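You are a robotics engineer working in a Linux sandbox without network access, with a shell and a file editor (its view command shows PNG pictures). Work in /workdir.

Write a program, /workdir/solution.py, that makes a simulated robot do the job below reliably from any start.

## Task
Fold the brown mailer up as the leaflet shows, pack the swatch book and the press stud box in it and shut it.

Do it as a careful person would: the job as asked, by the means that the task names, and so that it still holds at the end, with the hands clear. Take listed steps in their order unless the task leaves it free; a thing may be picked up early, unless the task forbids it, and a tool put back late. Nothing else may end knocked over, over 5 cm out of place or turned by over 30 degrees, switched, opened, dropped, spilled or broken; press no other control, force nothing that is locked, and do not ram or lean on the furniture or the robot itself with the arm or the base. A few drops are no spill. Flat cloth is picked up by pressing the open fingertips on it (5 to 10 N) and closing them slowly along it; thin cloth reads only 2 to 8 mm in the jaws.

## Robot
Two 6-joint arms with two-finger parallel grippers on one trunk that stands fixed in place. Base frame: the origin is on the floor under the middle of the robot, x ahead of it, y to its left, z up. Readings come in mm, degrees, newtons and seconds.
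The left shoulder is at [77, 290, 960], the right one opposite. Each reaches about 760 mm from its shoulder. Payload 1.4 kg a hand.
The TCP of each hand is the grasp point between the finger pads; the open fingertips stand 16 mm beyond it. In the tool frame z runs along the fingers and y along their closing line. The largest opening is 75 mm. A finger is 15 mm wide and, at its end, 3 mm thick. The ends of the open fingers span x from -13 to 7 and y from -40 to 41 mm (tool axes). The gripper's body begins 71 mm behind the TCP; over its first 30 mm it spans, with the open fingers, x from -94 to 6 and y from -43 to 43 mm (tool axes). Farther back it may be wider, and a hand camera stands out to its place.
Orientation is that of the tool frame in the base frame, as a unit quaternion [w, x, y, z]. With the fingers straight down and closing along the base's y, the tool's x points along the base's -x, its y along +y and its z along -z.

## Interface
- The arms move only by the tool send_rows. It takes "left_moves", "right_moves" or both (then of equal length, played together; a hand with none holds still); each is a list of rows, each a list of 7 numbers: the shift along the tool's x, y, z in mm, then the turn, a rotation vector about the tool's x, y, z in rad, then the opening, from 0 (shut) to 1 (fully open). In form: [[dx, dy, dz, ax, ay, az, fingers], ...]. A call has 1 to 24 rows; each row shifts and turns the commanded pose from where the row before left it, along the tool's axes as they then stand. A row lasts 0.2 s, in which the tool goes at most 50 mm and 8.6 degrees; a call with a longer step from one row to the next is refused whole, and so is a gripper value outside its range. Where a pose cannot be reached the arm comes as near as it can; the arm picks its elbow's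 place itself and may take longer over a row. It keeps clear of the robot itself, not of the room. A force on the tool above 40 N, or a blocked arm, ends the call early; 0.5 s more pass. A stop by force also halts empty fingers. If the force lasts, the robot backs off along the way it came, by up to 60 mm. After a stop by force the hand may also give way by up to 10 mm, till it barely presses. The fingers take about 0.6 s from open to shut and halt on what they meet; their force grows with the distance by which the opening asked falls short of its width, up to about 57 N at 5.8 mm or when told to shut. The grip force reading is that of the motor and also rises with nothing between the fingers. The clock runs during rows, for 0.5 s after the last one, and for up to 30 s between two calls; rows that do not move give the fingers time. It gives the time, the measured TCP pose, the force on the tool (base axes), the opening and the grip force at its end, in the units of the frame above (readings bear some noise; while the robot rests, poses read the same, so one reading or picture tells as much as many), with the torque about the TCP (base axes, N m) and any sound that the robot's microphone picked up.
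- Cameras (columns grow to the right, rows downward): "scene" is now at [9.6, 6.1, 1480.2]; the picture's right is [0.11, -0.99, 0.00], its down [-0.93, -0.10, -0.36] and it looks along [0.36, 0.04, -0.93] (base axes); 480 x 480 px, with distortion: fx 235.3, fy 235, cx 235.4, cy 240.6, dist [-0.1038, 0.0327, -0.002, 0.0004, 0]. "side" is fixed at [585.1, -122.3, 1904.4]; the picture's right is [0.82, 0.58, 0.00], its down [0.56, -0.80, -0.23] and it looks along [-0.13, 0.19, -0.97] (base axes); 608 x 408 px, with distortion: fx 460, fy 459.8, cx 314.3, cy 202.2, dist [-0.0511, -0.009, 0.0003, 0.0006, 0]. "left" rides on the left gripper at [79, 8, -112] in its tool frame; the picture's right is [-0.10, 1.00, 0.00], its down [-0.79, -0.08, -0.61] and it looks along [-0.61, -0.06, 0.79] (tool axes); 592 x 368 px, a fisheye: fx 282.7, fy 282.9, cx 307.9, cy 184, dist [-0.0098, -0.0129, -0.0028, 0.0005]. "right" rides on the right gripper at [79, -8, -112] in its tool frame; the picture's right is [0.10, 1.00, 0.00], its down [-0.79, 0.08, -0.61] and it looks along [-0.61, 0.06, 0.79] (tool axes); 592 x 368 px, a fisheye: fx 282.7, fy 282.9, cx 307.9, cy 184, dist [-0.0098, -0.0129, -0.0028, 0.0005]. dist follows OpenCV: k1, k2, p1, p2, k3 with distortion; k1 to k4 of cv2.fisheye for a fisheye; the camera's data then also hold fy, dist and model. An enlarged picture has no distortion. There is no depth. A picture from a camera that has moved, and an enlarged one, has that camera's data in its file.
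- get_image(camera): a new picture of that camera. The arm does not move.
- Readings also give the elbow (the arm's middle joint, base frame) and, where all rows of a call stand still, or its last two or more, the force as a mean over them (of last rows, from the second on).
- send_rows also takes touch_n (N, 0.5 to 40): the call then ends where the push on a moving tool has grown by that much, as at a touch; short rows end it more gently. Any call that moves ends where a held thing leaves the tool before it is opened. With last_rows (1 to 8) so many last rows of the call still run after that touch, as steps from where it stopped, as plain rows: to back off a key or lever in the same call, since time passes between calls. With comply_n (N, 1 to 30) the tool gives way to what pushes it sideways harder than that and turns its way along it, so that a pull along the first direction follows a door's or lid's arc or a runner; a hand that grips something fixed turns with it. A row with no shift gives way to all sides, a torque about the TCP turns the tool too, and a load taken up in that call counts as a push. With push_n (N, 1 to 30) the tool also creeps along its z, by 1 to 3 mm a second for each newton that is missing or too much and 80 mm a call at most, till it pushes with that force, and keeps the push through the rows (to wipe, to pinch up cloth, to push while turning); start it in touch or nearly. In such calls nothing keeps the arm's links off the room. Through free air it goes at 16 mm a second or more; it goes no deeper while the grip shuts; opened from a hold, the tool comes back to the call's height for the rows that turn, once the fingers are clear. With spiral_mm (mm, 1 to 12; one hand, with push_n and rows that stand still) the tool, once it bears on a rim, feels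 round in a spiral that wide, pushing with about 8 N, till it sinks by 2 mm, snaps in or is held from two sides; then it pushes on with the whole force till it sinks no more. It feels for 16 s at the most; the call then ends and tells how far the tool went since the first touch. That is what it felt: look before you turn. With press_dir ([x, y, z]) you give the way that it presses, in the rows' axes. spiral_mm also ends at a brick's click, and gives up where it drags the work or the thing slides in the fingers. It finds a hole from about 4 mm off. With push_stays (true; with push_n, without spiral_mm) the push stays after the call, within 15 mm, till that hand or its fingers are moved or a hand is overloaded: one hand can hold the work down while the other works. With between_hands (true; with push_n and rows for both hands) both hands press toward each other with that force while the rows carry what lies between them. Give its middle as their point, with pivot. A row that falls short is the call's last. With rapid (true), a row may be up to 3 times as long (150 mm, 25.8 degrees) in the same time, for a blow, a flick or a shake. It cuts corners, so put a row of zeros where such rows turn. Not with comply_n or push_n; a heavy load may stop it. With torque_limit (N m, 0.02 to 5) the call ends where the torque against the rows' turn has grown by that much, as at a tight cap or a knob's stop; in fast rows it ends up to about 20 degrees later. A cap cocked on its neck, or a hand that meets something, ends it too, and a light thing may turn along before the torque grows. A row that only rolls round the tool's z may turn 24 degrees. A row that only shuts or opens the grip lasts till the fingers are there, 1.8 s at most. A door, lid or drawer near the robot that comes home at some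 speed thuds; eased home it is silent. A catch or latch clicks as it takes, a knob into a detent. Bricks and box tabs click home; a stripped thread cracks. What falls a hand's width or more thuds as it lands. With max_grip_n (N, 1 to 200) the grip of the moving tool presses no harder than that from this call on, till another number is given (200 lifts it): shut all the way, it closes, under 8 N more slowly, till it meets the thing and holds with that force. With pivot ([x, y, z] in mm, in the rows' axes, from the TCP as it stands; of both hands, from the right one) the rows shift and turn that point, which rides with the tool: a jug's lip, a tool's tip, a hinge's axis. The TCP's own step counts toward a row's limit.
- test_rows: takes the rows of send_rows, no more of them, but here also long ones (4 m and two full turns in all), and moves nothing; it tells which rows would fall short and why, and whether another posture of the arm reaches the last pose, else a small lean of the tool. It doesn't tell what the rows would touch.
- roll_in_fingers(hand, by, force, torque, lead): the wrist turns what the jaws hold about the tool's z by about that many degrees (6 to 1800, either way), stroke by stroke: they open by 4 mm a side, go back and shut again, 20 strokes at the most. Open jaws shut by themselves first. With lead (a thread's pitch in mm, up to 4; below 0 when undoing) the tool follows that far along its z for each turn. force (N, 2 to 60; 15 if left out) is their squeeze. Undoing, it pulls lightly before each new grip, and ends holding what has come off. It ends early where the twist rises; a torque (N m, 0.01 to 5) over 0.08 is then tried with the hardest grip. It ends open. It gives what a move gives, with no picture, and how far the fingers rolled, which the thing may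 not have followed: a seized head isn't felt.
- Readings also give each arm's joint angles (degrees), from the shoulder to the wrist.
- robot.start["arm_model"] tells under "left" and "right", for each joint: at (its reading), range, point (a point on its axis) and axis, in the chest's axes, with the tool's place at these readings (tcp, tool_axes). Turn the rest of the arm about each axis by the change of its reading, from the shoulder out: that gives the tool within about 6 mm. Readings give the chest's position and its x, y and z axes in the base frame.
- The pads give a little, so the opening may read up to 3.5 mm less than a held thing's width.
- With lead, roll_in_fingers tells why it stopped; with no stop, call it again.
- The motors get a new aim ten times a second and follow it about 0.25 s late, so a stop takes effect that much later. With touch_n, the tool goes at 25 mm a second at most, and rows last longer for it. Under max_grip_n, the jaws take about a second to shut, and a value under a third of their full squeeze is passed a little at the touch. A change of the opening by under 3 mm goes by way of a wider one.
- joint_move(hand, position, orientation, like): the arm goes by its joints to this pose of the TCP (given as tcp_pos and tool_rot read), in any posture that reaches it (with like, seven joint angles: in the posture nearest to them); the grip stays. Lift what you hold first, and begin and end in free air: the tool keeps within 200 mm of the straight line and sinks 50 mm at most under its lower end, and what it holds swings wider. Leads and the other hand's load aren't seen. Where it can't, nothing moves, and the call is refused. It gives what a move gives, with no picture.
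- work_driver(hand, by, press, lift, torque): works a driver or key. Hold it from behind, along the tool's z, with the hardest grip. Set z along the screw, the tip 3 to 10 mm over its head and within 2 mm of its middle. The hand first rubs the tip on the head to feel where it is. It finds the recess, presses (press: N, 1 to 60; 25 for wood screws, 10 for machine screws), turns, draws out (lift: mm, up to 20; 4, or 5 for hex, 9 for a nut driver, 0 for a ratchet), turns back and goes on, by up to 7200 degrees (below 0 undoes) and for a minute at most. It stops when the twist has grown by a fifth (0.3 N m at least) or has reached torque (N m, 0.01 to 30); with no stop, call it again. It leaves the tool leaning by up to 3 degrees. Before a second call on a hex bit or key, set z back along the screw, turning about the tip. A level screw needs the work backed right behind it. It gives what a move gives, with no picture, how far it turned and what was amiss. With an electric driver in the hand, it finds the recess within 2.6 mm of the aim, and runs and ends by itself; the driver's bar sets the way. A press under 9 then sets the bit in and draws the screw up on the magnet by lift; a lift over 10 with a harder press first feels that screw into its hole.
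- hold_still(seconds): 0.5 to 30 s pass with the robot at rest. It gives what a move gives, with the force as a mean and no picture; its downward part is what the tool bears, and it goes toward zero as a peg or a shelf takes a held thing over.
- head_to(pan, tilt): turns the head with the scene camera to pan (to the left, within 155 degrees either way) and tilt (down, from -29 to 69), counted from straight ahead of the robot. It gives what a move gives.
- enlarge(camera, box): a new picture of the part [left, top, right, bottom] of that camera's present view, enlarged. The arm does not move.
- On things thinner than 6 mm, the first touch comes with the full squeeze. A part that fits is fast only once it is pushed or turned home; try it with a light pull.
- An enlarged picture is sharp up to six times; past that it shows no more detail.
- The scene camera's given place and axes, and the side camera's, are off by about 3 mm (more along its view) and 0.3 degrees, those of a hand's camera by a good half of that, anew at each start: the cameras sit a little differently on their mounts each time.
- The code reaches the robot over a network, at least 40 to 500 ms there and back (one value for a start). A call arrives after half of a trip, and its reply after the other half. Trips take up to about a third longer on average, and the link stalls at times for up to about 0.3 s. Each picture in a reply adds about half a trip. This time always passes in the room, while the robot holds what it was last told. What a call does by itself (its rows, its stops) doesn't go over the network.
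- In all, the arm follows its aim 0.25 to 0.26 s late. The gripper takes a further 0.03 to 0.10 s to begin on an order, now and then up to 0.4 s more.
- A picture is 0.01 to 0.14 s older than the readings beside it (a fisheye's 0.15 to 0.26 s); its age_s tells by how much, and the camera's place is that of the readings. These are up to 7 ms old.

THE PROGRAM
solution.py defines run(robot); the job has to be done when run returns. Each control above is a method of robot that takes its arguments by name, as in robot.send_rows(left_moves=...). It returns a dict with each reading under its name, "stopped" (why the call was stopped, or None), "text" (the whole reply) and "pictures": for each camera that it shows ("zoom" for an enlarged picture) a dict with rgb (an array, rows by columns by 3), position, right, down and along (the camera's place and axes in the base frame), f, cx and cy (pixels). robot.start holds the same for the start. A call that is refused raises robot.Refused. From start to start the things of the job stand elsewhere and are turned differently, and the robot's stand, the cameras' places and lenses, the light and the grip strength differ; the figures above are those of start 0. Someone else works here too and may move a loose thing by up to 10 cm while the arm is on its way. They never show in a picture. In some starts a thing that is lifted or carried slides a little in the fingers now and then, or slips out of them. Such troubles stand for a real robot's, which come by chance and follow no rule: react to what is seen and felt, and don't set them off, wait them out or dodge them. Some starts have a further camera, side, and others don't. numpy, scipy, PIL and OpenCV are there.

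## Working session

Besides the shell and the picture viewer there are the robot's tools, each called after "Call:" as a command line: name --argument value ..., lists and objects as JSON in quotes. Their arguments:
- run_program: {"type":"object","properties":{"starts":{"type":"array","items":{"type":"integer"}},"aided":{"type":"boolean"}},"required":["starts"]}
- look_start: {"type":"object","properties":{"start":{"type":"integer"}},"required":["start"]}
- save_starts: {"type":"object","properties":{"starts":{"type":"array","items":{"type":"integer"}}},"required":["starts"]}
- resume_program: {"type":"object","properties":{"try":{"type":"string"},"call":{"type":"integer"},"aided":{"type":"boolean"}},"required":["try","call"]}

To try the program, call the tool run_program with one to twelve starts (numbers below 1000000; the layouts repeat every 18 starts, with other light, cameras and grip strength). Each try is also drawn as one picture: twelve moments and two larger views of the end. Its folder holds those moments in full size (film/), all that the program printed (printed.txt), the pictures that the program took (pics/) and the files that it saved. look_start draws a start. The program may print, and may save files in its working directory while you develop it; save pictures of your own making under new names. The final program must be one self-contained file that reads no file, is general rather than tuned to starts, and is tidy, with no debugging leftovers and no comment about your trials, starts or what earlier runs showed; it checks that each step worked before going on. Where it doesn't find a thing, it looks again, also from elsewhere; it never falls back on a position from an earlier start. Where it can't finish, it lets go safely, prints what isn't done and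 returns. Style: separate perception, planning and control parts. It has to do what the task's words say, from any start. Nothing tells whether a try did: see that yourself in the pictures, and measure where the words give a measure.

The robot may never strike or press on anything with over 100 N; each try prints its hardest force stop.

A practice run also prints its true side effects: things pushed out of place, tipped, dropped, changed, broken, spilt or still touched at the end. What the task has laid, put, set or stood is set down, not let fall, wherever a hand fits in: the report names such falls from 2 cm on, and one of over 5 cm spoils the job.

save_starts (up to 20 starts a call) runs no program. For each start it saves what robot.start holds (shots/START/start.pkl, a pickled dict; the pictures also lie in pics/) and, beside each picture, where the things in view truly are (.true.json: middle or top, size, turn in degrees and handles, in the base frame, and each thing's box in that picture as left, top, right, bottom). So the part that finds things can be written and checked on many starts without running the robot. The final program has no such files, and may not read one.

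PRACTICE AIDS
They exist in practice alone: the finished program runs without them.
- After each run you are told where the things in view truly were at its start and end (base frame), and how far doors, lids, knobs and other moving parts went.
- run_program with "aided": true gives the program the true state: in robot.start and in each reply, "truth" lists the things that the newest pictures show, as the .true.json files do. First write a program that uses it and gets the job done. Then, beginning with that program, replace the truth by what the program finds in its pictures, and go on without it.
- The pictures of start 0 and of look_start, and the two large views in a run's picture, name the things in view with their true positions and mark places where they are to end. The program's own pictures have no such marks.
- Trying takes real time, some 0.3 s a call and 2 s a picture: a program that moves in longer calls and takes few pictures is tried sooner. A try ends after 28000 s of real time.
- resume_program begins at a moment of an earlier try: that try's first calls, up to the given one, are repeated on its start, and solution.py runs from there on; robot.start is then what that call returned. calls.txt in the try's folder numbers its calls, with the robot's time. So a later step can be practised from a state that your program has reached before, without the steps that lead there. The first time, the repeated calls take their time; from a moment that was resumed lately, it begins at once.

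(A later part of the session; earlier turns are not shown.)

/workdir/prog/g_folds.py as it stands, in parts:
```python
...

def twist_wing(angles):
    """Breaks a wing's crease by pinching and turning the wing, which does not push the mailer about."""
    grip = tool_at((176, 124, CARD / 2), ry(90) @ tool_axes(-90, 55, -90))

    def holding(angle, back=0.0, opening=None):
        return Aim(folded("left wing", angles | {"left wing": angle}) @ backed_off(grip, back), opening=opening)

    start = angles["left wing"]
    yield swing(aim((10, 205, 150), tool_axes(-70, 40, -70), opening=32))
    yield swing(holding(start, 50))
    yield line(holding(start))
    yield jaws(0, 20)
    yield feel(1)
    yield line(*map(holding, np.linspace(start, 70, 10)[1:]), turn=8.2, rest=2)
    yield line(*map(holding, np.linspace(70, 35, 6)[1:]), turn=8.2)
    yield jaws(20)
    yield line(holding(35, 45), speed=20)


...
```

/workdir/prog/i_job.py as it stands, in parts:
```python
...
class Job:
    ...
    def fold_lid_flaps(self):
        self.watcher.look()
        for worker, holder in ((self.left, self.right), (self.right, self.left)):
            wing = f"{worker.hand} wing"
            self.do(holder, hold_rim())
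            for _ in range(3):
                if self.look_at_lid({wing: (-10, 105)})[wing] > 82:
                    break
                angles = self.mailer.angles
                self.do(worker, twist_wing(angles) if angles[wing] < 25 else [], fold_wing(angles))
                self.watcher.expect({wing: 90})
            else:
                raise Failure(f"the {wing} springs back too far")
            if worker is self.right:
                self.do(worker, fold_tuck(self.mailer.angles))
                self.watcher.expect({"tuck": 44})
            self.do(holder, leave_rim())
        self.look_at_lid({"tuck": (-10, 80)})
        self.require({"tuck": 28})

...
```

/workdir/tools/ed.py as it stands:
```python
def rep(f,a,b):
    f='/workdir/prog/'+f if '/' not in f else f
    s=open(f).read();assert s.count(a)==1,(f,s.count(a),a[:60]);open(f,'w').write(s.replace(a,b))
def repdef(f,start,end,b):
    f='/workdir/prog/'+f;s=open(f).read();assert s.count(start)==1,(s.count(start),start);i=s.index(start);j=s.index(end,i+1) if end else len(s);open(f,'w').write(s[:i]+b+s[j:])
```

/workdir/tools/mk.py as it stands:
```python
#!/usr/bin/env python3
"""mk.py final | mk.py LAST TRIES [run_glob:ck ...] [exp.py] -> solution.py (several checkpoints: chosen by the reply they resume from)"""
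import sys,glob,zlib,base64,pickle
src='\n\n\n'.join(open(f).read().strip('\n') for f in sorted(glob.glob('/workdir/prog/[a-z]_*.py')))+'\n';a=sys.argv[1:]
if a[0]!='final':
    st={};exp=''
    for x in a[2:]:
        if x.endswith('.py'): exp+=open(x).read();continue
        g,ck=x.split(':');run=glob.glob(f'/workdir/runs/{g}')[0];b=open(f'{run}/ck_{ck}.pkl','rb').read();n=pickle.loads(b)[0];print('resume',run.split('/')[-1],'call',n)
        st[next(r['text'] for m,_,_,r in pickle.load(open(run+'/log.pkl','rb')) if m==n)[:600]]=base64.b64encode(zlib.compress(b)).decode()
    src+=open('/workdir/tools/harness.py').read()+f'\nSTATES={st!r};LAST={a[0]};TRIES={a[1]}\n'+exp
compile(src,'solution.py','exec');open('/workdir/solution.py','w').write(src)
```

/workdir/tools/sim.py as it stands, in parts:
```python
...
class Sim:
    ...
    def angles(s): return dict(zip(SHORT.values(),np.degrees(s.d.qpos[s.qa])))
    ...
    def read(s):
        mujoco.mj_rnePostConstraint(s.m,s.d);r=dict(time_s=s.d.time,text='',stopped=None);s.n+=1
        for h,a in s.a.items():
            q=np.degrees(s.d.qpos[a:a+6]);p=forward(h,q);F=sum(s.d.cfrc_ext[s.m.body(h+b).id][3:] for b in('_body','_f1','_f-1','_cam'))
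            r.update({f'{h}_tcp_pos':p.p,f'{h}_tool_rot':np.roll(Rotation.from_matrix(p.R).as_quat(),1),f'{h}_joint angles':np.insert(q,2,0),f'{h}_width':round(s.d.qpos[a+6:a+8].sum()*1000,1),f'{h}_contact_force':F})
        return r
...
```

```bash
cd /workdir; cat runs/053_start31/out.txt; grep -E "wing|tuck|lid" runs/053_start31/det.txt | cut -c1-130 | grep -vE "swing|feel|wait"
```

```text
[346] 406,7,5 [-0. -3. -0.] 0.90
[350] 406,7,5 [-0. -3. -0.] 0.91 lid=-5(1) Lw=-6
[365] 404,7,5 [ 0. -4.  0.] 0.89 lid=-7(1) Lw=96
[371] 404,7,5 [ 0. -4.  0.] 0.91 lid=-7 Rw=-8(-1)
!! FAIL 375 the right hand is empty
[386] 404,7,5 [-1. -4.  0.] 0.90
[390] 405,7,5 [-0. -4.  0.] 0.89 lid=-7(1) Lw=96
[396] 405,8,5 [-0. -3.  0.] 0.90 lid=-8 Rw=-6(-1)
!! FAIL 400 the right hand is empty
[411] 405,7,6 [-0. -4.  1.] 0.90
[415] 405,7,6 [ 0. -4.  1.] 0.88 lid=-7(1) Lw=95
[421] 405,7,6 [ 0. -4.  1.] 0.89 lid=-8 Rw=-5(-1)
!! FAIL 425 the right hand is empty
!! GAVE UP fold the lid's wings and tuck flap the right hand is empty
353 l twist_wing 2 line tip [ 67. 125. 120.] err [2. 1. 2.] F [-1.4 -0.2  0.2] w 32.0 0.1
354 l twist_wing 3 jaws tip [ 68. 124. 120.] err [3. 0. 2.] F [-0.7 -0.   0.1] w 2.3 28.9
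355 l twist_wing 5 line tip [ 32. 105. 121.] err [1. 3. 0.] F [ 0.5 -1.3  0.3] w 2.3 28.9
    twist_wing5 F=88 Lbe=90 Lw=69 Lo=90 Lt=81 Li=98 Rfe=90 Rbe=90 Ro=90 Rt=94 Ri=86
357 l twist_wing 6 line tip [ 44. 119. 120.] err [-0.  1.  0.] F [ 1.4 -0.   0.3] w 2.3 29.1
358 l twist_wing 7 jaws tip [ 43. 119. 120.] err [-0.  1.  1.] F [ 1.1 -0.5 -0.1] w 20.3 0.0
359 l twist_wing 8 line tip [ 26. 148. 151.] err [ 1. -1.  4.] F [-0.8  1.1  0.3] w 20.3 0.1
360 l fold_wing 0 line tip [ 59. 136. 112.] err [-4.  0. -3.] F [ 0.1 -0.5 -0.1] w 0.0 38.0
361 l fold_wing 1 line tip [ 49.  59. 120.] err [5. 5. 1.] F [ 2.  -1.7  0.3] w 0.0 37.5
    fold_wing2 F=88 lid=-3 Lbe=90 Lw=160 Lt=81 Li=98 Rfe=90 Rbe=90 Ro=90 Rt=94 Ri=86
364 l fold_wing 3 line tip [ -1. 192. 139.] err [-1.  2. -1.] F [ 1.3 -0.7  1. ] w 0.0 37.6
374 r twist_wing 2 line tip [ 29. -87. 122.] err [-3.  2. -0.] F [ 1.3  1.  -0.5] w 32.4 0.1
375 r twist_wing 3 jaws tip [ 31. -85. 122.] err [-1.  3.  1.] F [ 0.4  0.4 -0.1] w 0.0 0.0
399 r twist_wing 2 line tip [ 30. -88. 121.] err [-2.  1. -1.] F [ 1.3  1.  -0.6] w 32.5 0.0
400 r twist_wing 3 jaws tip [ 32. -86. 122.] err [-0.  2.  1.] F [ 0.7  0.4 -0.1] w 0.0 0.0
424 r twist_wing 2 line tip [ 29. -87. 121.] err [-3.  2. -1.] F [0.1 0.2 0.2] w 32.5 0.0
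425 r twist_wing 3 jaws tip [ 31. -86. 121.] err [-1.  3. -1.] F [ 0.6  0.3 -0.2] w 0.0 0.2
```

```bash
cd /workdir; python3 - <<'EOF'
exec(open('/workdir/tools/ed.py').read())
rep('g_folds.py','def twist_wing(angles):','def twist_wing(angles, start):')
rep('g_folds.py','''    start = angles["left wing"]
''','')
rep('i_job.py','twist_wing(angles) if','twist_wing(angles, angles[wing]) if')
EOF
tools/mk.py 10 3 051_start31:8
```

```text
resume 051_start31 call 345
```

Call:
resume_program --try "051_start31" --call 345 --aided true

```text
start 31: the program ran to its end; ended at 1067 s after 92 calls; force stops 0; side effects: none; picture: runs/054_start31/film.png
truly, at the start (base frame, mm): brown mailer middle [373.0, 2.0, 741.0], turned -81.0 degrees; swatch book middle [355.0, 390.0, 748.0], turned 65.0 degrees; brown mailer inside top [377.0, 2.0, 743.0], turned -81.0 degrees; press stud box middle [308.0, -296.0, 749.0], turned 6.0 degrees; brown mailer right front ear middle [305.0, -136.0, 741.0], turned to -0.0 degrees (shut 90.0, open 0.0); brown mailer right outer wall middle [394.0, -131.0, 741.0], turned to -0.0 degrees (shut 90.0, open 0.0); brown mailer right wall top middle [399.0, -164.0, 741.0], turned to 0.0 degrees (shut 90.0, open 0.0); brown mailer front wall middle [285.0, -12.0, 741.0], turned to 0.0 degrees (shut 90.0, open 0.0); brown mailer right inner wall middle [404.0, -197.0, 741.0], turned to 0.0 degrees (shut 90.0, open 0.0); brown mailer right back ear middle [480.0, -109.0, 741.0], turned to 0.0 degrees (shut 90.0, open 0.0); brown mailer left front ear middle [267.0, 113.0, 741.0], turned to -0.0 degrees (shut 90.0, open 0.0); brown mailer left wall top middle [347.0, 168.0, 741.0], turned to 0.0 degrees (shut 90.0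, open 0.0); brown mailer left inner wall middle [342.0, 200.0, 741.0], turned to 0.0 degrees (shut 90.0, open 0.0); brown mailer left outer wall middle [353.0, 134.0, 741.0], turned to -0.0 degrees (shut 90.0, open 0.0); brown mailer back wall middle [462.0, 15.0, 741.0], turned to -0.0 degrees (shut 90.0, open 0.0); brown mailer left back ear middle [441.0, 140.0, 741.0], turned to 0.0 degrees (shut 90.0, open 0.0)
truly, at the end (base frame, mm): brown mailer middle [373.0, 13.0, 741.0], turned -88.0 degrees; swatch book middle [378.0, 10.0, 751.0], turned -87.0 degrees; brown mailer inside top [377.0, 13.0, 743.0], turned -88.0 degrees; press stud box middle [375.0, 17.0, 769.0], turned 92.0 degrees; brown mailer left wall top middle [369.0, 113.0, 802.0], turned to 92.8 degrees (shut 90.0, open 0.0); brown mailer left front ear middle [334.0, 111.0, 773.0], turned to 89.5 degrees (shut 90.0, open 0.0); brown mailer left outer wall middle [369.0, 116.0, 772.0], turned to 89.6 degrees (shut 90.0, open 0.0); brown mailer right front ear middle [342.0, -89.0, 773.0], turned to 89.5 degrees (shut 90.0, open 0.0); brown mailer right wall top middle [378.0, -87.0, 802.0], turned to 92.6 degrees (shut 90.0, open 0.0); brown mailer left inner wall middle [369.0, 109.0, 772.0], turned to 86.6 degrees (shut 90.0, open 0.0); brown mailer left lid wing middle [370.0, 102.0, 778.0], turned to 96.4 degrees (shut 90.0, open 0.0); brown mailer right outer wall middle [378.0, -91.0, 772.0], turned to 89.6 degrees (shut 90.0, open 0.0); mailer leaflet middle [621.0, 462.0, 873.0], turned -94.0 degrees; brown mailer right inner wall middle [378.0, -84.0, 772.0], turned to 86.8 degrees (shut 90.0, open 0.0); brown mailer right lid wing middle [378.0, -76.0, 778.0], turned to 97.7 degrees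 (shut 90.0, open 0.0)
truly, parts that move: brown mailer right front ear turns from 90 (shut) to 0 (open) degrees: -0 at the start, -0 to 90 on the way, 89.5 at the end; brown mailer right outer wall turns from 90 (shut) to 0 (open) degrees: -0 at the start, -0 to 90.4 on the way, 89.6 at the end; brown mailer right wall top turns from 90 (shut) to 0 (open) degrees: 0 at the start, 0 to 94.1 on the way, 92.6 at the end; brown mailer front wall turns from 90 (shut) to 0 (open) degrees: 0 at the start, 0 to 87.8 on the way, 84.8 at the end; brown mailer right inner wall turns from 90 (shut) to 0 (open) degrees: 0 at the start, 0 to 98.9 on the way, 86.8 at the end; brown mailer right back ear turns from 90 (shut) to 0 (open) degrees: 0 at the start, 0 to 90 on the way, 89.5 at the end; brown mailer left front ear turns from 90 (shut) to 0 (open) degrees: -0 at the start, -0 to 90 on the way, 89.5 at the end; brown mailer left wall top turns from 90 (shut) to 0 (open) degrees: 0 at the start, 0 to 94.3 on the way, 92.8 at the end
```

```bash
cd /workdir; cat runs/054_start31/out.txt; grep -E "^  " runs/054_start31/det.txt | cut -c1-130
```

```text
[346] 406,7,5 [-0. -3. -0.] 0.91
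[350] 406,7,5 [-0. -3. -0.] 0.90 lid=-5(1) Lw=-6
[365] 404,8,5 [ 0. -3.  0.] 0.89 lid=-7(0) Lw=97
[371] 404,8,5 [-1. -3.  0.] 0.88 lid=-7 Rw=-6(-1)
[386] 402,6,4 [ 0. -4.  0.] 0.91 lid=-8(0) Rw=99
[399] 402,6,4 [-1. -4.  0.] 0.94 lid=-9(0) tuck=44(39)
== CK 9 fold the lid's wings a call 399 t 977.5
[400] 402,6,4 [-1. -4.  0.] 0.95 lid=-9(0) tuck=44(39)
[404] 401,6,4 [ 0. -4. -0.] 0.94 lid=-9(0) tuck=44
[437] 373,9,3 [ 0. -4.  1.] 0.97 lid=91
== CK 10 shut the lid call 437 t 1066.7
    twist_wing5 F=88 Lbe=90 Lw=69 Lo=90 Lt=81 Li=98 Rfe=90 Rbe=90 Ro=90 Rt=94 Ri=86
    fold_wing2 F=88 lid=-3 Lbe=90 Lw=161 Lt=81 Li=98 Rfe=90 Rbe=90 Ro=90 Rt=94 Ri=86
    twist_wing5 F=88 Lfe=90 Lbe=90 Lw=97 Lo=90 Lt=94 Li=86 Rbe=90 Rw=68 Ro=90 Rt=93 Ri=86
    fold_wing2 F=88 lid=-3 Lfe=90 Lbe=90 Lw=97 Lo=90 Lt=94 Li=86 Rbe=90 Rw=164 Rt=93
    fold_tuck5 F=88 B=85 tuck=81 Lfe=90 Lbe=90 Lw=97 Lo=90 Lt=94 Li=86 Rw=98 Rt=93
    take_lid3 F=88 B=91 lid=30 tuck=97 Lbe=90 Lw=97 Rfe=90 Rbe=90 Rw=98 Ro=90 Rt=93 Ri=87
    press_lid0 F=85 B=91 lid=75 tuck=100 Lw=96 Lt=93 Rfe=90 Rbe=90 Rw=98 Ro=90 Rt=93 Ri=87
    press_lid2 F=85 B=91 lid=91 tuck=88 Lw=96 Lt=93 Rfe=90 Rbe=90 Rw=98 Ro=90 Rt=93 Ri=87
```

```bash
cd /workdir; cp -r prog bak/prog_054; tools/mk.py 10 3
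```

```text
(no output)
```

Call:
run_program --starts '[20,41,25,45,32,34]' --aided true

```text
start 20: the program ran to its end; ended at 442 s after 198 calls; force stops 0; side effects: none; picture: runs/055_start20/film.png
truly, at the start (base frame, mm): brown mailer middle [415.0, 211.0, 741.0], turned -69.0 degrees; swatch book middle [391.0, 497.0, 748.0], turned 119.0 degrees; brown mailer inside top [418.0, 213.0, 743.0], turned -69.0 degrees; press stud box middle [476.0, -161.0, 749.0], turned 99.0 degrees; brown mailer left front ear middle [287.0, 297.0, 741.0], turned to -0.0 degrees (shut 90.0, open 0.0); brown mailer left outer wall middle [366.0, 336.0, 741.0], turned to -0.0 degrees (shut 90.0, open 0.0); brown mailer left wall top middle [354.0, 368.0, 741.0], turned to 0.0 degrees (shut 90.0, open 0.0); brown mailer left inner wall middle [342.0, 399.0, 741.0], turned to 0.0 degrees (shut 90.0, open 0.0); brown mailer front wall middle [331.0, 179.0, 741.0], turned to 0.0 degrees (shut 90.0, open 0.0); brown mailer left back ear middle [452.0, 361.0, 741.0], turned to 0.0 degrees (shut 90.0, open 0.0); brown mailer back wall middle [498.0, 244.0, 741.0], turned to -0.0 degrees (shut 90.0, open 0.0); brown mailer left lid wing middle [540.0, 382.0, 741.0], turned to 0.0 degrees (shut 90.0, open 0.0); brown mailer right front ear middle [378.0, 62.0, 741.0], turned to -0.0 degrees (shut 90.0, open 0.0); brown mailer right outer wall middle [463.0, 86.0, 741.0], turned to -0.0 degrees (shut 90.0, open 0.0); brown mailer lid middle [580.0, 275.0, 741.0], turned to -0.0 degrees (shut 90.0, open 0.0); brown mailer right back ear middle [542.0, 125.0, 741.0], turned to 0.0 degrees (shut 90.0, open 0.0)
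truly, at the end (base frame, mm): brown mailer middle [409.0, 3.0, 752.0], turned -84.0 degrees; swatch book middle [391.0, 497.0, 748.0], turned 119.0 degrees; brown mailer inside top [413.0, 4.0, 753.0], turned -84.0 degrees; press stud box middle [490.0, 470.0, 749.0], turned 119.0 degrees; brown mailer left inner wall middle [388.0, 203.0, 752.0], turned to 0.5 degrees (shut 90.0, open 0.0); brown mailer left front ear middle [338.0, 123.0, 791.0], turned to -1.1 degrees (shut 90.0, open 0.0); brown mailer right front ear middle [366.0, -128.0, 791.0], turned to 3.7 degrees (shut 90.0, open 0.0); brown mailer left wall top middle [392.0, 170.0, 752.0], turned to -0.6 degrees (shut 90.0, open 0.0); brown mailer right inner wall middle [429.0, -197.0, 753.0], turned to 0.0 degrees (shut 90.0, open 0.0); brown mailer right wall top middle [426.0, -164.0, 752.0], turned to 1.0 degrees (shut 90.0, open 0.0); brown mailer left outer wall middle [395.0, 136.0, 752.0], turned to -0.0 degrees (shut 90.0, open 0.0); brown mailer right outer wall middle [422.0, -130.0, 752.0], turned to 0.0 degrees (shut 90.0, open 0.0)
truly, parts that move: brown mailer left front ear turns from 90 (shut) to 0 (open) degrees: -0 at the start, -3.8 to -0 on the way, -1.1 at the end; brown mailer left outer wall turns from 90 (shut) to 0 (open) degrees: -0 at the start, -0 to 0.5 on the way, -0 at the end; brown mailer left wall top turns from 90 (shut) to 0 (open) degrees: 0 at the start, -0.6 to 0 on the way, -0.6 at the end; brown mailer left inner wall turns from 90 (shut) to 0 (open) degrees: 0 at the start, 0 to 0.7 on the way, 0.5 at the end; brown mailer front wall turns from 90 (shut) to 0 (open) degrees: 0 at the start, 0 to 136.4 on the way, 80.8 at the end; brown mailer left back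 ear turns from 90 (shut) to 0 (open) degrees: 0 at the start, 0 to 0.5 on the way, 0.4 at the end; brown mailer back wall turns from 90 (shut) to 0 (open) degrees: -0 at the start, -0 to 35.1 on the way, 10.2 at the end; brown mailer left lid wing turns from 90 (shut) to 0 (open) degrees: 0 at the start, 0 to 0.4 on the way, 0.3 at the end

start 41: the program ran to its end; ended at 1116 s after 477 calls; force stops 0; side effects: none; picture: runs/055_start41/film.png
truly, at the start (base frame, mm): brown mailer middle [456.0, 117.0, 741.0], turned -97.0 degrees; swatch book middle [532.0, 516.0, 748.0], turned 62.0 degrees; brown mailer inside top [460.0, 117.0, 743.0], turned -97.0 degrees; press stud box middle [630.0, -116.0, 749.0], turned 72.0 degrees; brown mailer left front ear middle [383.0, 253.0, 741.0], turned to -0.0 degrees (shut 90.0, open 0.0); brown mailer front wall middle [367.0, 128.0, 741.0], turned to -0.0 degrees (shut 90.0, open 0.0); brown mailer left outer wall middle [471.0, 251.0, 741.0], turned to -0.0 degrees (shut 90.0, open 0.0); brown mailer left wall top middle [475.0, 284.0, 741.0], turned to 0.0 degrees (shut 90.0, open 0.0); brown mailer left inner wall middle [479.0, 317.0, 741.0], turned to 0.0 degrees (shut 90.0, open 0.0); brown mailer left back ear middle [558.0, 233.0, 741.0], turned to 0.0 degrees (shut 90.0, open 0.0); brown mailer right front ear middle [354.0, 2.0, 741.0], turned to -0.0 degrees (shut 90.0, open 0.0); brown mailer back wall middle [545.0, 107.0, 741.0], turned to -0.0 degrees (shut 90.0, open 0.0); brown mailer right outer wall middle [441.0, -16.0, 741.0], turned to -0.0 degrees (shut 90.0, open 0.0); brown mailer left lid wing middle [646.0, 211.0, 741.0], turned to 0.0 degrees (shut 90.0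, open 0.0); brown mailer right wall top middle [437.0, -49.0, 741.0], turned to 0.0 degrees (shut 90.0, open 0.0); brown mailer right back ear middle [529.0, -18.0, 741.0], turned to 0.0 degrees (shut 90.0, open 0.0)
truly, at the end (base frame, mm): brown mailer middle [391.0, 0.0, 741.0], turned -85.0 degrees; swatch book middle [394.0, -2.0, 751.0], turned 96.0 degrees; brown mailer inside top [395.0, 0.0, 743.0], turned -85.0 degrees; press stud box middle [394.0, -4.0, 769.0], turned 97.0 degrees; brown mailer left wall top middle [382.0, 100.0, 802.0], turned to 92.9 degrees (shut 90.0, open 0.0); brown mailer left front ear middle [346.0, 97.0, 773.0], turned to 89.5 degrees (shut 90.0, open 0.0); brown mailer left outer wall middle [381.0, 103.0, 772.0], turned to 89.6 degrees (shut 90.0, open 0.0); brown mailer right front ear middle [364.0, -103.0, 773.0], turned to 89.5 degrees (shut 90.0, open 0.0); brown mailer right wall top middle [400.0, -100.0, 802.0], turned to 92.4 degrees (shut 90.0, open 0.0); brown mailer left inner wall middle [382.0, 96.0, 772.0], turned to 86.4 degrees (shut 90.0, open 0.0); brown mailer left lid wing middle [383.0, 90.0, 778.0], turned to 95.6 degrees (shut 90.0, open 0.0); brown mailer left back ear middle [414.0, 103.0, 770.0], turned to 89.5 degrees (shut 90.0, open 0.0); brown mailer right outer wall middle [400.0, -103.0, 772.0], turned to 89.6 degrees (shut 90.0, open 0.0); brown mailer right inner wall middle [400.0, -96.0, 772.0], turned to 86.9 degrees (shut 90.0, open 0.0)
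truly, parts that move: brown mailer left front ear turns from 90 (shut) to 0 (open) degrees: -0 at the start, -7.5 to 142.1 on the way, 89.5 at the end; brown mailer front wall turns from 90 (shut) to 0 (open) degrees: -0 at the start, -0.4 to 138.4 on the way, 84.8 at the end; brown mailer left outer wall turns from 90 (shut) to 0 (open) degrees: -0 at the start, -0 to 90.4 on the way, 89.6 at the end; brown mailer left wall top turns from 90 (shut) to 0 (open) degrees: 0 at the start, -0.8 to 98.7 on the way, 92.9 at the end; brown mailer left inner wall turns from 90 (shut) to 0 (open) degrees: 0 at the start, 0 to 109.2 on the way, 86.4 at the end; brown mailer left back ear turns from 90 (shut) to 0 (open) degrees: 0 at the start, -4.4 to 141.8 on the way, 89.5 at the end; brown mailer right front ear turns from 90 (shut) to 0 (open) degrees: -0 at the start, -8.5 to 169.2 on the way, 89.5 at the end; brown mailer back wall turns from 90 (shut) to 0 (open) degrees: -0 at the start, -0 to 91.3 on the way, 91.2 at the end

start 25: the program ran to its end; ended at 1089 s after 482 calls; force stops 0; side effects: none; picture: runs/055_start25/film.png
truly, at the start (base frame, mm): brown mailer middle [479.0, -136.0, 741.0], turned -58.0 degrees; swatch book middle [429.0, 239.0, 748.0], turned 146.0 degrees; brown mailer inside top [482.0, -134.0, 743.0], turned -58.0 degrees; press stud box middle [459.0, -430.0, 749.0], turned -15.0 degrees; brown mailer left inner wall middle [371.0, 34.0, 741.0], turned to 0.0 degrees (shut 90.0, open 0.0); brown mailer left wall top middle [389.0, 6.0, 741.0], turned to 0.0 degrees (shut 90.0, open 0.0); brown mailer left front ear middle [337.0, -77.0, 741.0], turned to -0.0 degrees (shut 90.0, open 0.0); brown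 mailer left outer wall middle [407.0, -23.0, 741.0], turned to -0.0 degrees (shut 90.0, open 0.0); brown mailer front wall middle [403.0, -184.0, 741.0], turned to 0.0 degrees (shut 90.0, open 0.0); brown mailer left back ear middle [486.0, 17.0, 741.0], turned to 0.0 degrees (shut 90.0, open 0.0); brown mailer right front ear middle [472.0, -290.0, 741.0], turned to -0.0 degrees (shut 90.0, open 0.0); brown mailer left lid wing middle [569.0, 56.0, 741.0], turned to 0.0 degrees (shut 90.0, open 0.0); brown mailer right outer wall middle [550.0, -250.0, 741.0], turned to -0.0 degrees (shut 90.0, open 0.0); brown mailer back wall middle [555.0, -88.0, 741.0], turned to -0.0 degrees (shut 90.0, open 0.0); brown mailer right wall top middle [569.0, -278.0, 741.0], turned to 0.0 degrees (shut 90.0, open 0.0); brown mailer right inner wall middle [586.0, -306.0, 741.0], turned to 0.0 degrees (shut 90.0, open 0.0)
truly, at the end (base frame, mm): brown mailer middle [409.0, -79.0, 741.0], turned -84.0 degrees; swatch book middle [415.0, -76.0, 751.0], turned 96.0 degrees; brown mailer inside top [413.0, -78.0, 743.0], turned -84.0 degrees; press stud box middle [413.0, -79.0, 769.0], turned -83.0 degrees; brown mailer right front ear middle [385.0, -181.0, 772.0], turned to 89.5 degrees (shut 90.0, open 0.0); brown mailer right lid wing middle [415.0, -169.0, 817.0], turned to 94.5 degrees (shut 90.0, open 0.0); brown mailer right wall top middle [419.0, -178.0, 802.0], turned to 92.4 degrees (shut 90.0, open 0.0); brown mailer right outer wall middle [419.0, -182.0, 772.0], turned to 89.6 degrees (shut 90.0, open 0.0); brown mailer tuck flap middle [346.0, -85.0, 868.0], turned to 34.1 degrees (shut 90.0, open 0.0); brown mailer right inner wall middle [419.0, -174.0, 772.0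], turned to 86.9 degrees (shut 90.0, open 0.0); brown mailer right back ear middle [451.0, -175.0, 770.0], turned to 89.5 degrees (shut 90.0, open 0.0); brown mailer front wall middle [349.0, -84.0, 772.0], turned to 88.2 degrees (shut 90.0, open 0.0); brown mailer lid middle [420.0, -78.0, 835.0], turned to 54.0 degrees (shut 90.0, open 0.0)
truly, parts that move: brown mailer left inner wall turns from 90 (shut) to 0 (open) degrees: 0 at the start, 0 to 105.8 on the way, 86.7 at the end; brown mailer left wall top turns from 90 (shut) to 0 (open) degrees: 0 at the start, -0.8 to 94.1 on the way, 92.6 at the end; brown mailer left front ear turns from 90 (shut) to 0 (open) degrees: -0 at the start, -13.8 to 142.2 on the way, 89.5 at the end; brown mailer left outer wall turns from 90 (shut) to 0 (open) degrees: -0 at the start, -0 to 90.4 on the way, 89.5 at the end; brown mailer front wall turns from 90 (shut) to 0 (open) degrees: 0 at the start, 0 to 141.5 on the way, 88.2 at the end; brown mailer left back ear turns from 90 (shut) to 0 (open) degrees: 0 at the start, -4.1 to 140.8 on the way, 89.5 at the end; brown mailer right front ear turns from 90 (shut) to 0 (open) degrees: -0 at the start, -15.6 to 166.4 on the way, 89.5 at the end; brown mailer left lid wing turns from 90 (shut) to 0 (open) degrees: 0 at the start, -6.1 to 166.2 on the way, 99.2 at the end

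start 45: the program ran to its end; ended at 414 s after 200 calls; force stops 0; side effects: none; picture: runs/055_start45/film.png
truly, at the start (base frame, mm): brown mailer middle [299.0, 81.0, 741.0], turned -103.0 degrees; swatch book middle [353.0, 396.0, 748.0], turned -120.0 degrees; brown mailer inside top [303.0, 80.0, 743.0], turned -103.0 degrees; press stud box middle [409.0, -326.0, 749.0], turned 104.0 degrees; brown mailer left outer wall middle [328.0, 212.0, 741.0], turned to -0.0 degrees (shut 90.0, open 0.0); brown mailer left wall top middle [336.0, 245.0, 741.0], turned to 0.0 degrees (shut 90.0, open 0.0); brown mailer left inner wall middle [343.0, 277.0, 741.0], turned to 0.0 degrees (shut 90.0, open 0.0); brown mailer left front ear middle [241.0, 223.0, 741.0], turned to -0.0 degrees (shut 90.0, open 0.0); brown mailer left back ear middle [413.0, 185.0, 741.0], turned to 0.0 degrees (shut 90.0, open 0.0); brown mailer front wall middle [212.0, 100.0, 741.0], turned to 0.0 degrees (shut 90.0, open 0.0); brown mailer back wall middle [387.0, 61.0, 741.0], turned to -0.0 degrees (shut 90.0, open 0.0); brown mailer left lid wing middle [498.0, 154.0, 741.0], turned to 0.0 degrees (shut 90.0, open 0.0); brown mailer lid middle [472.0, 42.0, 741.0], turned to -0.0 degrees (shut 90.0, open 0.0); water sprayer middle [714.0, -585.0, 912.0], turned 180.0 degrees; mailer leaflet middle [599.0, 417.0, 873.0], turned -92.0 degrees; brown mailer right outer wall middle [270.0, -50.0, 741.0], turned to -0.0 degrees (shut 90.0, open 0.0)
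truly, at the end (base frame, mm): brown mailer middle [404.0, -8.0, 752.0], turned -82.0 degrees; swatch book middle [349.0, 413.0, 748.0], turned 180.0 degrees; brown mailer inside top [408.0, -7.0, 753.0], turned -82.0 degrees; press stud box middle [285.0, -344.0, 749.0], turned 151.0 degrees; brown mailer left inner wall middle [377.0, 191.0, 752.0], turned to 0.7 degrees (shut 90.0, open 0.0); brown mailer right front ear middle [364.0, -141.0, 791.0], turned to -0.9 degrees (shut 90.0, open 0.0); brown mailer left front ear middle [330.0, 109.0, 791.0], turned to -0.9 degrees (shut 90.0, open 0.0); brown mailer right inner wall middle [432.0, -207.0, 753.0], turned to 0.0 degrees (shut 90.0, open 0.0); brown mailer left wall top middle [381.0, 158.0, 752.0], turned to -0.8 degrees (shut 90.0, open 0.0); brown mailer right wall top middle [427.0, -174.0, 752.0], turned to 1.0 degrees (shut 90.0, open 0.0); mailer leaflet middle [599.0, 417.0, 873.0], turned -92.0 degrees; brown mailer left outer wall middle [386.0, 125.0, 752.0], turned to -0.0 degrees (shut 90.0, open 0.0); brown mailer right outer wall middle [423.0, -141.0, 752.0], turned to 0.1 degrees (shut 90.0, open 0.0)
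truly, parts that move: brown mailer left outer wall turns from 90 (shut) to 0 (open) degrees: -0 at the start, -0.1 to 0.1 on the way, -0 at the end; brown mailer left wall top turns from 90 (shut) to 0 (open) degrees: 0 at the start, -0.8 to 0.1 on the way, -0.8 at the end; brown mailer left inner wall turns from 90 (shut) to 0 (open) degrees: 0 at the start, 0 to 0.9 on the way, 0.7 at the end; brown mailer left front ear turns from 90 (shut) to 0 (open) degrees: -0 at the start, -7.3 to -0 on the way, -0.9 at the end; brown mailer left back ear turns from 90 (shut) to 0 (open) degrees: 0 at the start, 0 to 0.5 on the way, 0.4 at the end; brown mailer front wall turns from 90 (shut) to 0 (open) degrees: 0 at the start, 0 to 138.4 on the way, 82 at the end; brown mailer back wall turns from 90 (shut) to 0 (open) degrees: -0 at the start, -0 to 36.1 on the way, 10.2 at the end; brown mailer left lid wing turns from 90 (shut) to 0 (open) degrees: 0 at the start, 0 to 0.4 on the way, 0.3 at the end

start 32: the program ran to its end; ended at 1097 s after 454 calls; force stops 0; side effects: none; picture: runs/055_start32/film.png
truly, at the start (base frame, mm): brown mailer middle [449.0, 0.0, 741.0], turned -120.0 degrees; swatch book middle [392.0, 325.0, 748.0], turned -17.0 degrees; brown mailer inside top [452.0, -2.0, 743.0], turned -120.0 degrees; press stud box middle [594.0, -284.0, 749.0], turned 61.0 degrees; brown mailer front wall middle [372.0, 44.0, 741.0], turned to 0.0 degrees (shut 90.0, open 0.0); brown mailer left front ear middle [436.0, 153.0, 741.0], turned to -0.0 degrees (shut 90.0, open 0.0); brown mailer right front ear middle [309.0, -65.0, 741.0], turned to -0.0 degrees (shut 90.0, open 0.0); brown mailer left outer wall middle [516.0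, 116.0, 741.0], turned to -0.0 degrees (shut 90.0, open 0.0); brown mailer left wall top middle [533.0, 145.0, 741.0], turned to 0.0 degrees (shut 90.0, open 0.0); brown mailer right inner wall middle [348.0, -174.0, 741.0], turned to 0.0 degrees (shut 90.0, open 0.0); brown mailer left inner wall middle [550.0, 174.0, 741.0], turned to 0.0 degrees (shut 90.0, open 0.0); brown mailer right outer wall middle [382.0, -116.0, 741.0], turned to -0.0 degrees (shut 90.0, open 0.0); brown mailer right wall top middle [365.0, -146.0, 741.0], turned to 0.0 degrees (shut 90.0, open 0.0); brown mailer back wall middle [527.0, -45.0, 741.0], turned to -0.0 degrees (shut 90.0, open 0.0); brown mailer left back ear middle [588.0, 65.0, 741.0], turned to 0.0 degrees (shut 90.0, open 0.0); brown mailer right back ear middle [462.0, -154.0, 741.0], turned to 0.0 degrees (shut 90.0, open 0.0)
truly, at the end (base frame, mm): brown mailer middle [384.0, -5.0, 741.0], turned -94.0 degrees; swatch book middle [388.0, -6.0, 751.0], turned -93.0 degrees; brown mailer inside top [388.0, -5.0, 743.0], turned -94.0 degrees; press stud box middle [389.0, -4.0, 769.0], turned -93.0 degrees; brown mailer right wall top middle [377.0, -105.0, 802.0], turned to 92.4 degrees (shut 90.0, open 0.0); brown mailer right front ear middle [342.0, -102.0, 773.0], turned to 89.5 degrees (shut 90.0, open 0.0); brown mailer left front ear middle [356.0, 98.0, 773.0], turned to 89.5 degrees (shut 90.0, open 0.0); brown mailer left wall top middle [391.0, 95.0, 802.0], turned to 92.7 degrees (shut 90.0, open 0.0); brown mailer right outer wall middle [377.0, -108.0, 772.0], turned to 89.6 degrees (shut 90.0, open 0.0); brown mailer right inner wall middle [378.0, -101.0, 772.0], turned to 86.9 degrees (shut 90.0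, open 0.0); brown mailer right lid wing middle [378.0, -94.0, 778.0], turned to 95.1 degrees (shut 90.0, open 0.0); brown mailer left outer wall middle [392.0, 99.0, 772.0], turned to 89.6 degrees (shut 90.0, open 0.0); brown mailer right back ear middle [409.0, -107.0, 770.0], turned to 89.5 degrees (shut 90.0, open 0.0); brown mailer left inner wall middle [391.0, 92.0, 772.0], turned to 86.6 degrees (shut 90.0, open 0.0); brown mailer left lid wing middle [391.0, 85.0, 778.0], turned to 95.5 degrees (shut 90.0, open 0.0)
truly, parts that move: brown mailer front wall turns from 90 (shut) to 0 (open) degrees: 0 at the start, 0 to 139.8 on the way, 84.8 at the end; brown mailer left front ear turns from 90 (shut) to 0 (open) degrees: -0 at the start, -10.3 to 146.2 on the way, 89.5 at the end; brown mailer right front ear turns from 90 (shut) to 0 (open) degrees: -0 at the start, -11.8 to 168.1 on the way, 89.5 at the end; brown mailer left outer wall turns from 90 (shut) to 0 (open) degrees: -0 at the start, -0 to 90.4 on the way, 89.6 at the end; brown mailer left wall top turns from 90 (shut) to 0 (open) degrees: 0 at the start, -0.9 to 98.8 on the way, 92.7 at the end; brown mailer right inner wall turns from 90 (shut) to 0 (open) degrees: 0 at the start, 0 to 109.4 on the way, 86.9 at the end; brown mailer left inner wall turns from 90 (shut) to 0 (open) degrees: 0 at the start, 0 to 107.1 on the way, 86.6 at the end; brown mailer right outer wall turns from 90 (shut) to 0 (open) degrees: -0 at the start, -1.6 to 90.4 on the way, 89.6 at the end

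start 34: the program ran to its end; ended at 1035 s after 431 calls; force stops 0; side effects: none; picture: runs/055_start34/film.png
truly, at the start (base frame, mm): brown mailer middle [442.0, -33.0, 741.0], turned -18.0 degrees; swatch book middle [366.0, 463.0, 748.0], turned -75.0 degrees; brown mailer inside top [444.0, -29.0, 743.0], turned -18.0 degrees; press stud box middle [308.0, -236.0, 749.0], turned 83.0 degrees; brown mailer left front ear middle [295.0, -78.0, 741.0], turned to -0.0 degrees (shut 90.0, open 0.0); brown mailer front wall middle [415.0, -118.0, 741.0], turned to 0.0 degrees (shut 90.0, open 0.0); brown mailer left outer wall middle [315.0, 8.0, 741.0], turned to -0.0 degrees (shut 90.0, open 0.0); brown mailer left wall top middle [282.0, 18.0, 741.0], turned to 0.0 degrees (shut 90.0, open 0.0); brown mailer left inner wall middle [251.0, 28.0, 741.0], turned to 0.0 degrees (shut 90.0, open 0.0); brown mailer left back ear middle [349.0, 89.0, 741.0], turned to 0.0 degrees (shut 90.0, open 0.0); brown mailer right front ear middle [535.0, -156.0, 741.0], turned to -0.0 degrees (shut 90.0, open 0.0); brown mailer back wall middle [470.0, 52.0, 741.0], turned to -0.0 degrees (shut 90.0, open 0.0); brown mailer right outer wall middle [570.0, -74.0, 741.0], turned to -0.0 degrees (shut 90.0, open 0.0); mailer leaflet middle [640.0, 462.0, 873.0], turned -86.0 degrees; brown mailer right wall top middle [602.0, -84.0, 741.0], turned to 0.0 degrees (shut 90.0, open 0.0); brown mailer left lid wing middle [388.0, 172.0, 741.0], turned to 0.0 degrees (shut 90.0, open 0.0)
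truly, at the end (base frame, mm): brown mailer middle [383.0, -4.0, 741.0], turned -87.0 degrees; swatch book middle [389.0, -7.0, 751.0], turned 94.0 degrees; brown mailer inside top [387.0, -3.0, 743.0], turned -87.0 degrees; press stud box middle [387.0, -3.0, 769.0], turned 94.0 degrees; brown mailer right front ear middle [352.0, -106.0, 773.0], turned to 89.5 degrees (shut 90.0, open 0.0); brown mailer left wall top middle [377.0, 96.0, 802.0], turned to 91.9 degrees (shut 90.0, open 0.0); brown mailer right wall top middle [388.0, -104.0, 802.0], turned to 91.5 degrees (shut 90.0, open 0.0); brown mailer left front ear middle [342.0, 94.0, 773.0], turned to 89.5 degrees (shut 90.0, open 0.0); brown mailer left outer wall middle [377.0, 100.0, 772.0], turned to 89.5 degrees (shut 90.0, open 0.0); brown mailer right outer wall middle [388.0, -107.0, 772.0], turned to 89.5 degrees (shut 90.0, open 0.0); brown mailer left inner wall middle [377.0, 93.0, 772.0], turned to 87.5 degrees (shut 90.0, open 0.0); brown mailer right inner wall middle [388.0, -100.0, 772.0], turned to 87.9 degrees (shut 90.0, open 0.0); brown mailer left lid wing middle [378.0, 85.0, 778.0], turned to 97.1 degrees (shut 90.0, open 0.0); brown mailer right lid wing middle [388.0, -92.0, 778.0], turned to 98.4 degrees (shut 90.0, open 0.0); brown mailer left back ear middle [409.0, 98.0, 770.0], turned to 89.5 degrees (shut 90.0, open 0.0)
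truly, parts that move: brown mailer left front ear turns from 90 (shut) to 0 (open) degrees: -0 at the start, -1 to 144.7 on the way, 89.5 at the end; brown mailer front wall turns from 90 (shut) to 0 (open) degrees: 0 at the start, 0 to 134.7 on the way, 84.6 at the end; brown mailer left outer wall turns from 90 (shut) to 0 (open) degrees: -0 at the start, -0 to 90.4 on the way, 89.5 at the end; brown mailer left wall top turns from 90 (shut) to 0 (open) degrees: 0 at the start, -0.7 to 94.3 on the way, 91.9 at the end; brown mailer left inner wall turns from 90 (shut) to 0 (open) degrees: 0 at the start, 0 to 110.7 on the way, 87.5 at the end; brown mailer left back ear turns from 90 (shut) to 0 (open) degrees: 0 at the start, -4.6 to 141.1 on the way, 89.5 at the end; brown mailer right front ear turns from 90 (shut) to 0 (open) degrees: -0 at the start, -0.5 to 167.3 on the way, 89.5 at the end; brown mailer back wall turns from 90 (shut) to 0 (open) degrees: -0 at the start, -0 to 91.3 on the way, 91.2 at the end
```

```bash
cd /workdir; for d in runs/055_*; do echo "## $d"; grep -E "!!|#|== CK (1|4|6|10)|File|Error" $d/out.txt | cut -c1-150; done
```

```text
## runs/055_start20
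== CK 1 slide the mailer to wh call 86 t 174.3
!! FAIL 148 the right arm does not reach [ 680. -104.  759.]
!! FAIL 168 the right arm does not reach [ 680. -103.  759.]
!! FAIL 188 the right arm does not reach [ 679. -104.  759.]
!! GAVE UP fold the back wall up the right arm does not reach [ 679. -104.  759.]
## runs/055_start25
== CK 1 slide the mailer to wh call 88 t 175.9
!! FAIL 121 the front panel stands at 60 degrees
== CK 4 fold the ears in call 227 t 556.0
  # 250 stopped in row 3 (left hand): the held thing left the tool; the commanded pose is now the measured one
  # 255 heard: click, click
  # 305 heard: click, click
== CK 6 lock the right side wa call 316 t 742.1
!! FAIL 450 the lid panel stands at 54 degrees
!! FAIL 461 the lid hangs half open
!! FAIL 472 the lid hangs half open
!! GAVE UP shut the lid the lid hangs half open
## runs/055_start32
== CK 1 slide the mailer to wh call 103 t 214.6
== CK 4 fold the ears in call 216 t 541.9
  # 238 heard: click, click
  # 239 stopped in row 3 (left hand): the held thing left the tool; the commanded pose is now the measured one
  # 285 stopped in row 12 (right hand): the held thing left the tool; the commanded pose is now the measured one
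  # 286 stopped in row 1 (right hand): the held thing left the tool; the commanded pose is now the measured one
  # 300 heard: click, click
== CK 6 lock the right side wa call 311 t 752.3
  # 440 stopped in row 2 (left hand): the held thing left the tool; the commanded pose is now the measured one
== CK 10 shut the lid call 454 t 1096.0
## runs/055_start34
== CK 1 slide the mailer to wh call 78 t 163.5
== CK 4 fold the ears in call 191 t 483.1
  # 230 heard: click, click
  # 279 heard: click, click stopped in row 7 (right hand): the held thing left the tool; the commanded pose is now the measured one
  # 280 stopped in row 2 (right hand): the held thing left the tool; the commanded pose is now the measured one
  # 281 stopped in row 2 (right hand): the held thing left the tool; the commanded pose is now the measured one
== CK 6 lock the right side wa call 299 t 712.7
== CK 10 shut the lid call 431 t 1034.2
## runs/055_start41
== CK 1 slide the mailer to wh call 104 t 223.7
== CK 4 fold the ears in call 217 t 544.9
  # 240 stopped in row 2 (left hand): the held thing left the tool; the commanded pose is now the measured one
  # 242 stopped (left hand): the held thing left the tool; the commanded pose is now the measured one
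  # 247 heard: click, click
  # 295 stopped in row 3 (right hand): the held thing left the tool; the commanded pose is now the measured one
  # 302 stopped in row 3 (right hand): the held thing left the tool; the commanded pose is now the measured one
  # 310 heard: click, click
== CK 6 lock the right side wa call 322 t 763.4
!! FAIL 353 the fingers did not get round the press stud box
== CK 10 shut the lid call 477 t 1114.9
## runs/055_start45
== CK 1 slide the mailer to wh call 86 t 153.3
!! FAIL 148 the right arm does not reach [ 678. -101.  759.]
!! FAIL 169 the right arm does not reach [677. -98. 756.]
!! FAIL 190 the right arm does not reach [677. -98. 756.]
!! GAVE UP fold the back wall up the right arm does not reach [677. -98. 756.]
```

```bash
cd /workdir; for s in 20 25; do echo "## $s"; cut -c1-130 runs/055_start$s/out.txt | head -90; done
```

```text
## 20
survey [418.2 209.2] 21.18 [ 302. -314.] [676.  338.    2.5] goal [402.   0.] 1.0
cal 8 6 [-0. -1. -0.  3.  1.  0. 13. -5. -3.]
cal 6 6 [  1.   1.  -1.  -3.   1.  -0. -10.  -3.   8.]
[41] 418,209,21 [ 3. -2.  0.] 0.82
== CK 0 measure the mailer and call 41 t 77.5
[42] 418,209,21 [ 3. -2.  0.] 0.82
[44] loc swatc [394. 496. 120.] [ 3. -1.  1.]
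[46] loc press [ 480. -164.   99.] [ 4. -3. -0.]
[48] loc swatc [394. 495. 120.] [ 3. -2.  1.]
[50] hand press [ 482. -165.   99.] [ 6. -4. -0.]
[61] hand press [356. -37.  75.] [ 1.  1. -0.]
[77] 403,28,7 [ 3. -3.  0.] 0.71
[85] 403,3,2 [ 3. -2. -0.] 0.65
== CK 1 slide the mailer to wh call 86 t 174.3
[87] 403,3,2 [ 3. -2. -0.] 0.79 F=4
[119] 413,1,6 [ 3. -2.  0.] 0.98 F=81
== CK 2 fold the front wall up call 119 t 259.5
[123] 413,1,6 [ 3. -2.  0.] 0.97 B=1
[147] 412,0,6 [ 4. -3.  0.] 0.98 B=11
!! FAIL 148 the right arm does not reach [ 680. -104.  759.]
[162] 411,-0,6 [ 3. -3.  0.] 0.95 B=11
[167] 411,0,6 [ 3. -3.  0.] 0.98 B=12
!! FAIL 168 the right arm does not reach [ 680. -103.  759.]
[182] 411,-0,6 [ 3. -3. -0.] 0.97 B=12
[187] 411,0,6 [ 3. -3. -0.] 0.98 B=13
!! FAIL 188 the right arm does not reach [ 679. -104.  759.]
!! GAVE UP fold the back wall up the right arm does not reach [ 679. -104.  759.]
## 25
survey [ 479.4 -132.5] 32.67 [ 298. -506.] [584. 110.   5.] goal [406. -54.] 0.0
cal 6 6 [  0.   0.  -1.  -3.   1.   0. -18.   4.   6.]
cal 8 8 [ 0.  0. -1. -2. -0.  3. -5. -1.  6.]
[40] 478,-132,33 [-1.  4.  1.] 0.95
== CK 0 measure the mailer and call 40 t 77.6
[41] 478,-132,33 [-1.  4.  1.] 0.95
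[43] loc swatc [426. 243. 147.] [-3.  4.  1.]
[45] loc press [ 462. -427.  166.] [3. 3. 1.]
[47] hand swatc [428. 246. 146.] [-1.  7.  0.]
[58] loc press [ 462. -427.  166.] [3. 3. 1.]
[60] loc swatc [521. 308.  90.] [-3.  5.  1.]
[62] hand press [ 463. -427.  166.] [4. 3. 1.]
[78] 415,-63,4 [-1.  4.  0.] 0.70
[87] 408,-55,0 [-1.  4.  0.] 0.65
== CK 1 slide the mailer to wh call 88 t 175.9
[89] 408,-55,1 [-1.  4.  1.] 0.80 F=2
[121] 413,-57,3 [-1.  3. -0.] 0.90 F=60
!! FAIL 121 the front panel stands at 60 degrees
[132] 413,-57,3 [-1.  3. -0.] 0.90 F=61
[145] 413,-57,3 [-2.  4.  0.] 0.96 F=84
== CK 2 fold the front wall up call 145 t 331.2
[149] 413,-57,3 [-2.  4.  0.] 0.98 B=3
[173] 413,-58,3 [-1.  4.  0.] 0.98 B=14(10)
[182] 414,-58,3 [ 0.  4. -0.] 0.90 B=84(80)
== CK 3 fold the back wall up call 183 t 439.7
[189] 414,-58,3 [-0.  4. -0.] 0.93 F=84 B=83(80) Rfe=-2 Rbe=-2(3)
[200] 414,-58,3 [ 0.  4. -0.] 0.95 F=76 B=75 Rfe=78 Rbe=73
[208] 414,-58,3 [-1.  4. -0.] 0.91 F=76 B=74 Lfe=-1 Lbe=-7(-1)
[217] 414,-58,3 [-1.  4. -0.] 0.92 F=74 B=75 Lfe=77 Lbe=76
[225] 414,-58,3 [-1.  4.  0.] 0.92 Lo=30
== CK 4 fold the ears in call 227 t 556.0
[228] 415,-58,3 [-0.  4. -0.] 0.93 Lo=28
[229] 415,-58,3 [-0.  4. -0.] 0.93 F=74 B=75
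[234] 415,-58,3 [-0.  4.  0.] 0.91 F=87 B=85
[236] 415,-58,3 [-0.  4.  0.] 0.81 F=88 B=86 Lo=25(16)
  # 250 stopped in row 3 (left hand): the held thing left the tool; the commanded pose is now the measured one
  # 255 heard: click, click
[262] 414,-58,3 [0. 3. 0.] 0.90 Lo=88
== CK 5 lock the left side wal call 265 t 629.1
[266] 414,-58,3 [0. 3. 0.] 0.93 Ro=0
[270] 414,-60,3 [0. 3. 0.] 0.93 F=88 B=84 Rfe=76 Rbe=74
[281] 415,-60,3 [-0.  4.  0.] 0.89 F=88 B=84 Rfe=91 Rbe=88
[289] 415,-60,3 [-0.  3.  0.] 0.88 Ro=30
  # 305 heard: click, click
[312] 416,-59,3 [0. 4. 0.] 0.91 Ro=89
== CK 6 lock the right side wa call 316 t 742.1
[318] 416,-59,3 [-0.  4.  0.] 0.89
[319] holds False (array([130., 355.,   8.]), 89.0, 0)
[321] loc swatc [521. 308.  90.] [-3.  5.  1.]
[323] hand swatc [523. 310.  90.] [-1.  7.  1.]
[338] holds True (array([ 1., -3., 11.]), 92.0, 0)
== CK 7 pack the swatch book call 338 t 780.4
[340] 414,-60,3 [-1.  3. -0.] 0.83
[341] holds False (array([  86., -378.,    9.]), -105.0, 0)
[343] loc press [ 522. -430.   75.] [2. 3. 0.]
[345] hand press [ 523. -430.   76.] [3. 3. 1.]
[360] holds True (array([ 0., -4., 29.]), -87.0, 0)
== CK 8 pack the press stud bo call 360 t 818.0
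[361] 415,-60,3 [-0.  3. -0.] 0.83
[365] 415,-60,3 [-0.  3.  0.] 0.81 lid=-6(2) Lw=-6
[380] 413,-59,4 [-0.  3. -0.] 0.82 lid=-7(1) Lw=98
[386] 413,-59,4 [-0.  3.  0.] 0.90 lid=-8 Rw=-4
[401] 413,-59,4 [0. 4. 0.] 0.91 lid=-8(1) Rw=96
[414] 415,-58,5 [-0.  4. -0.] 0.92 lid=-8(1) tuck=43(38)
== CK 9 fold the lid's wings a call 414 t 961.3
[415] 415,-58,5 [-0.  4.  0.] 0.92 lid=-9(1) tuck=43(38)
[419] 413,-59,5 [-0.  3.  0.] 0.88 lid=-8(1) tuck=43
[450] 409,-75,6 [-0.  4.  0.] 0.83 lid=53 tuck=87(34)
!! FAIL 450 the lid panel stands at 54 degrees
[461] 409,-75,6 [-0.  4. -0.] 0.84 lid=53 tuck=37(34)
!! FAIL 461 the lid hangs half open
[472] 409,-75,6 [-0.  4. -0.] 0.84 lid=53 tuck=37(34)
!! FAIL 472 the lid hangs half open
!! GAVE UP shut the lid the lid hangs half open
```

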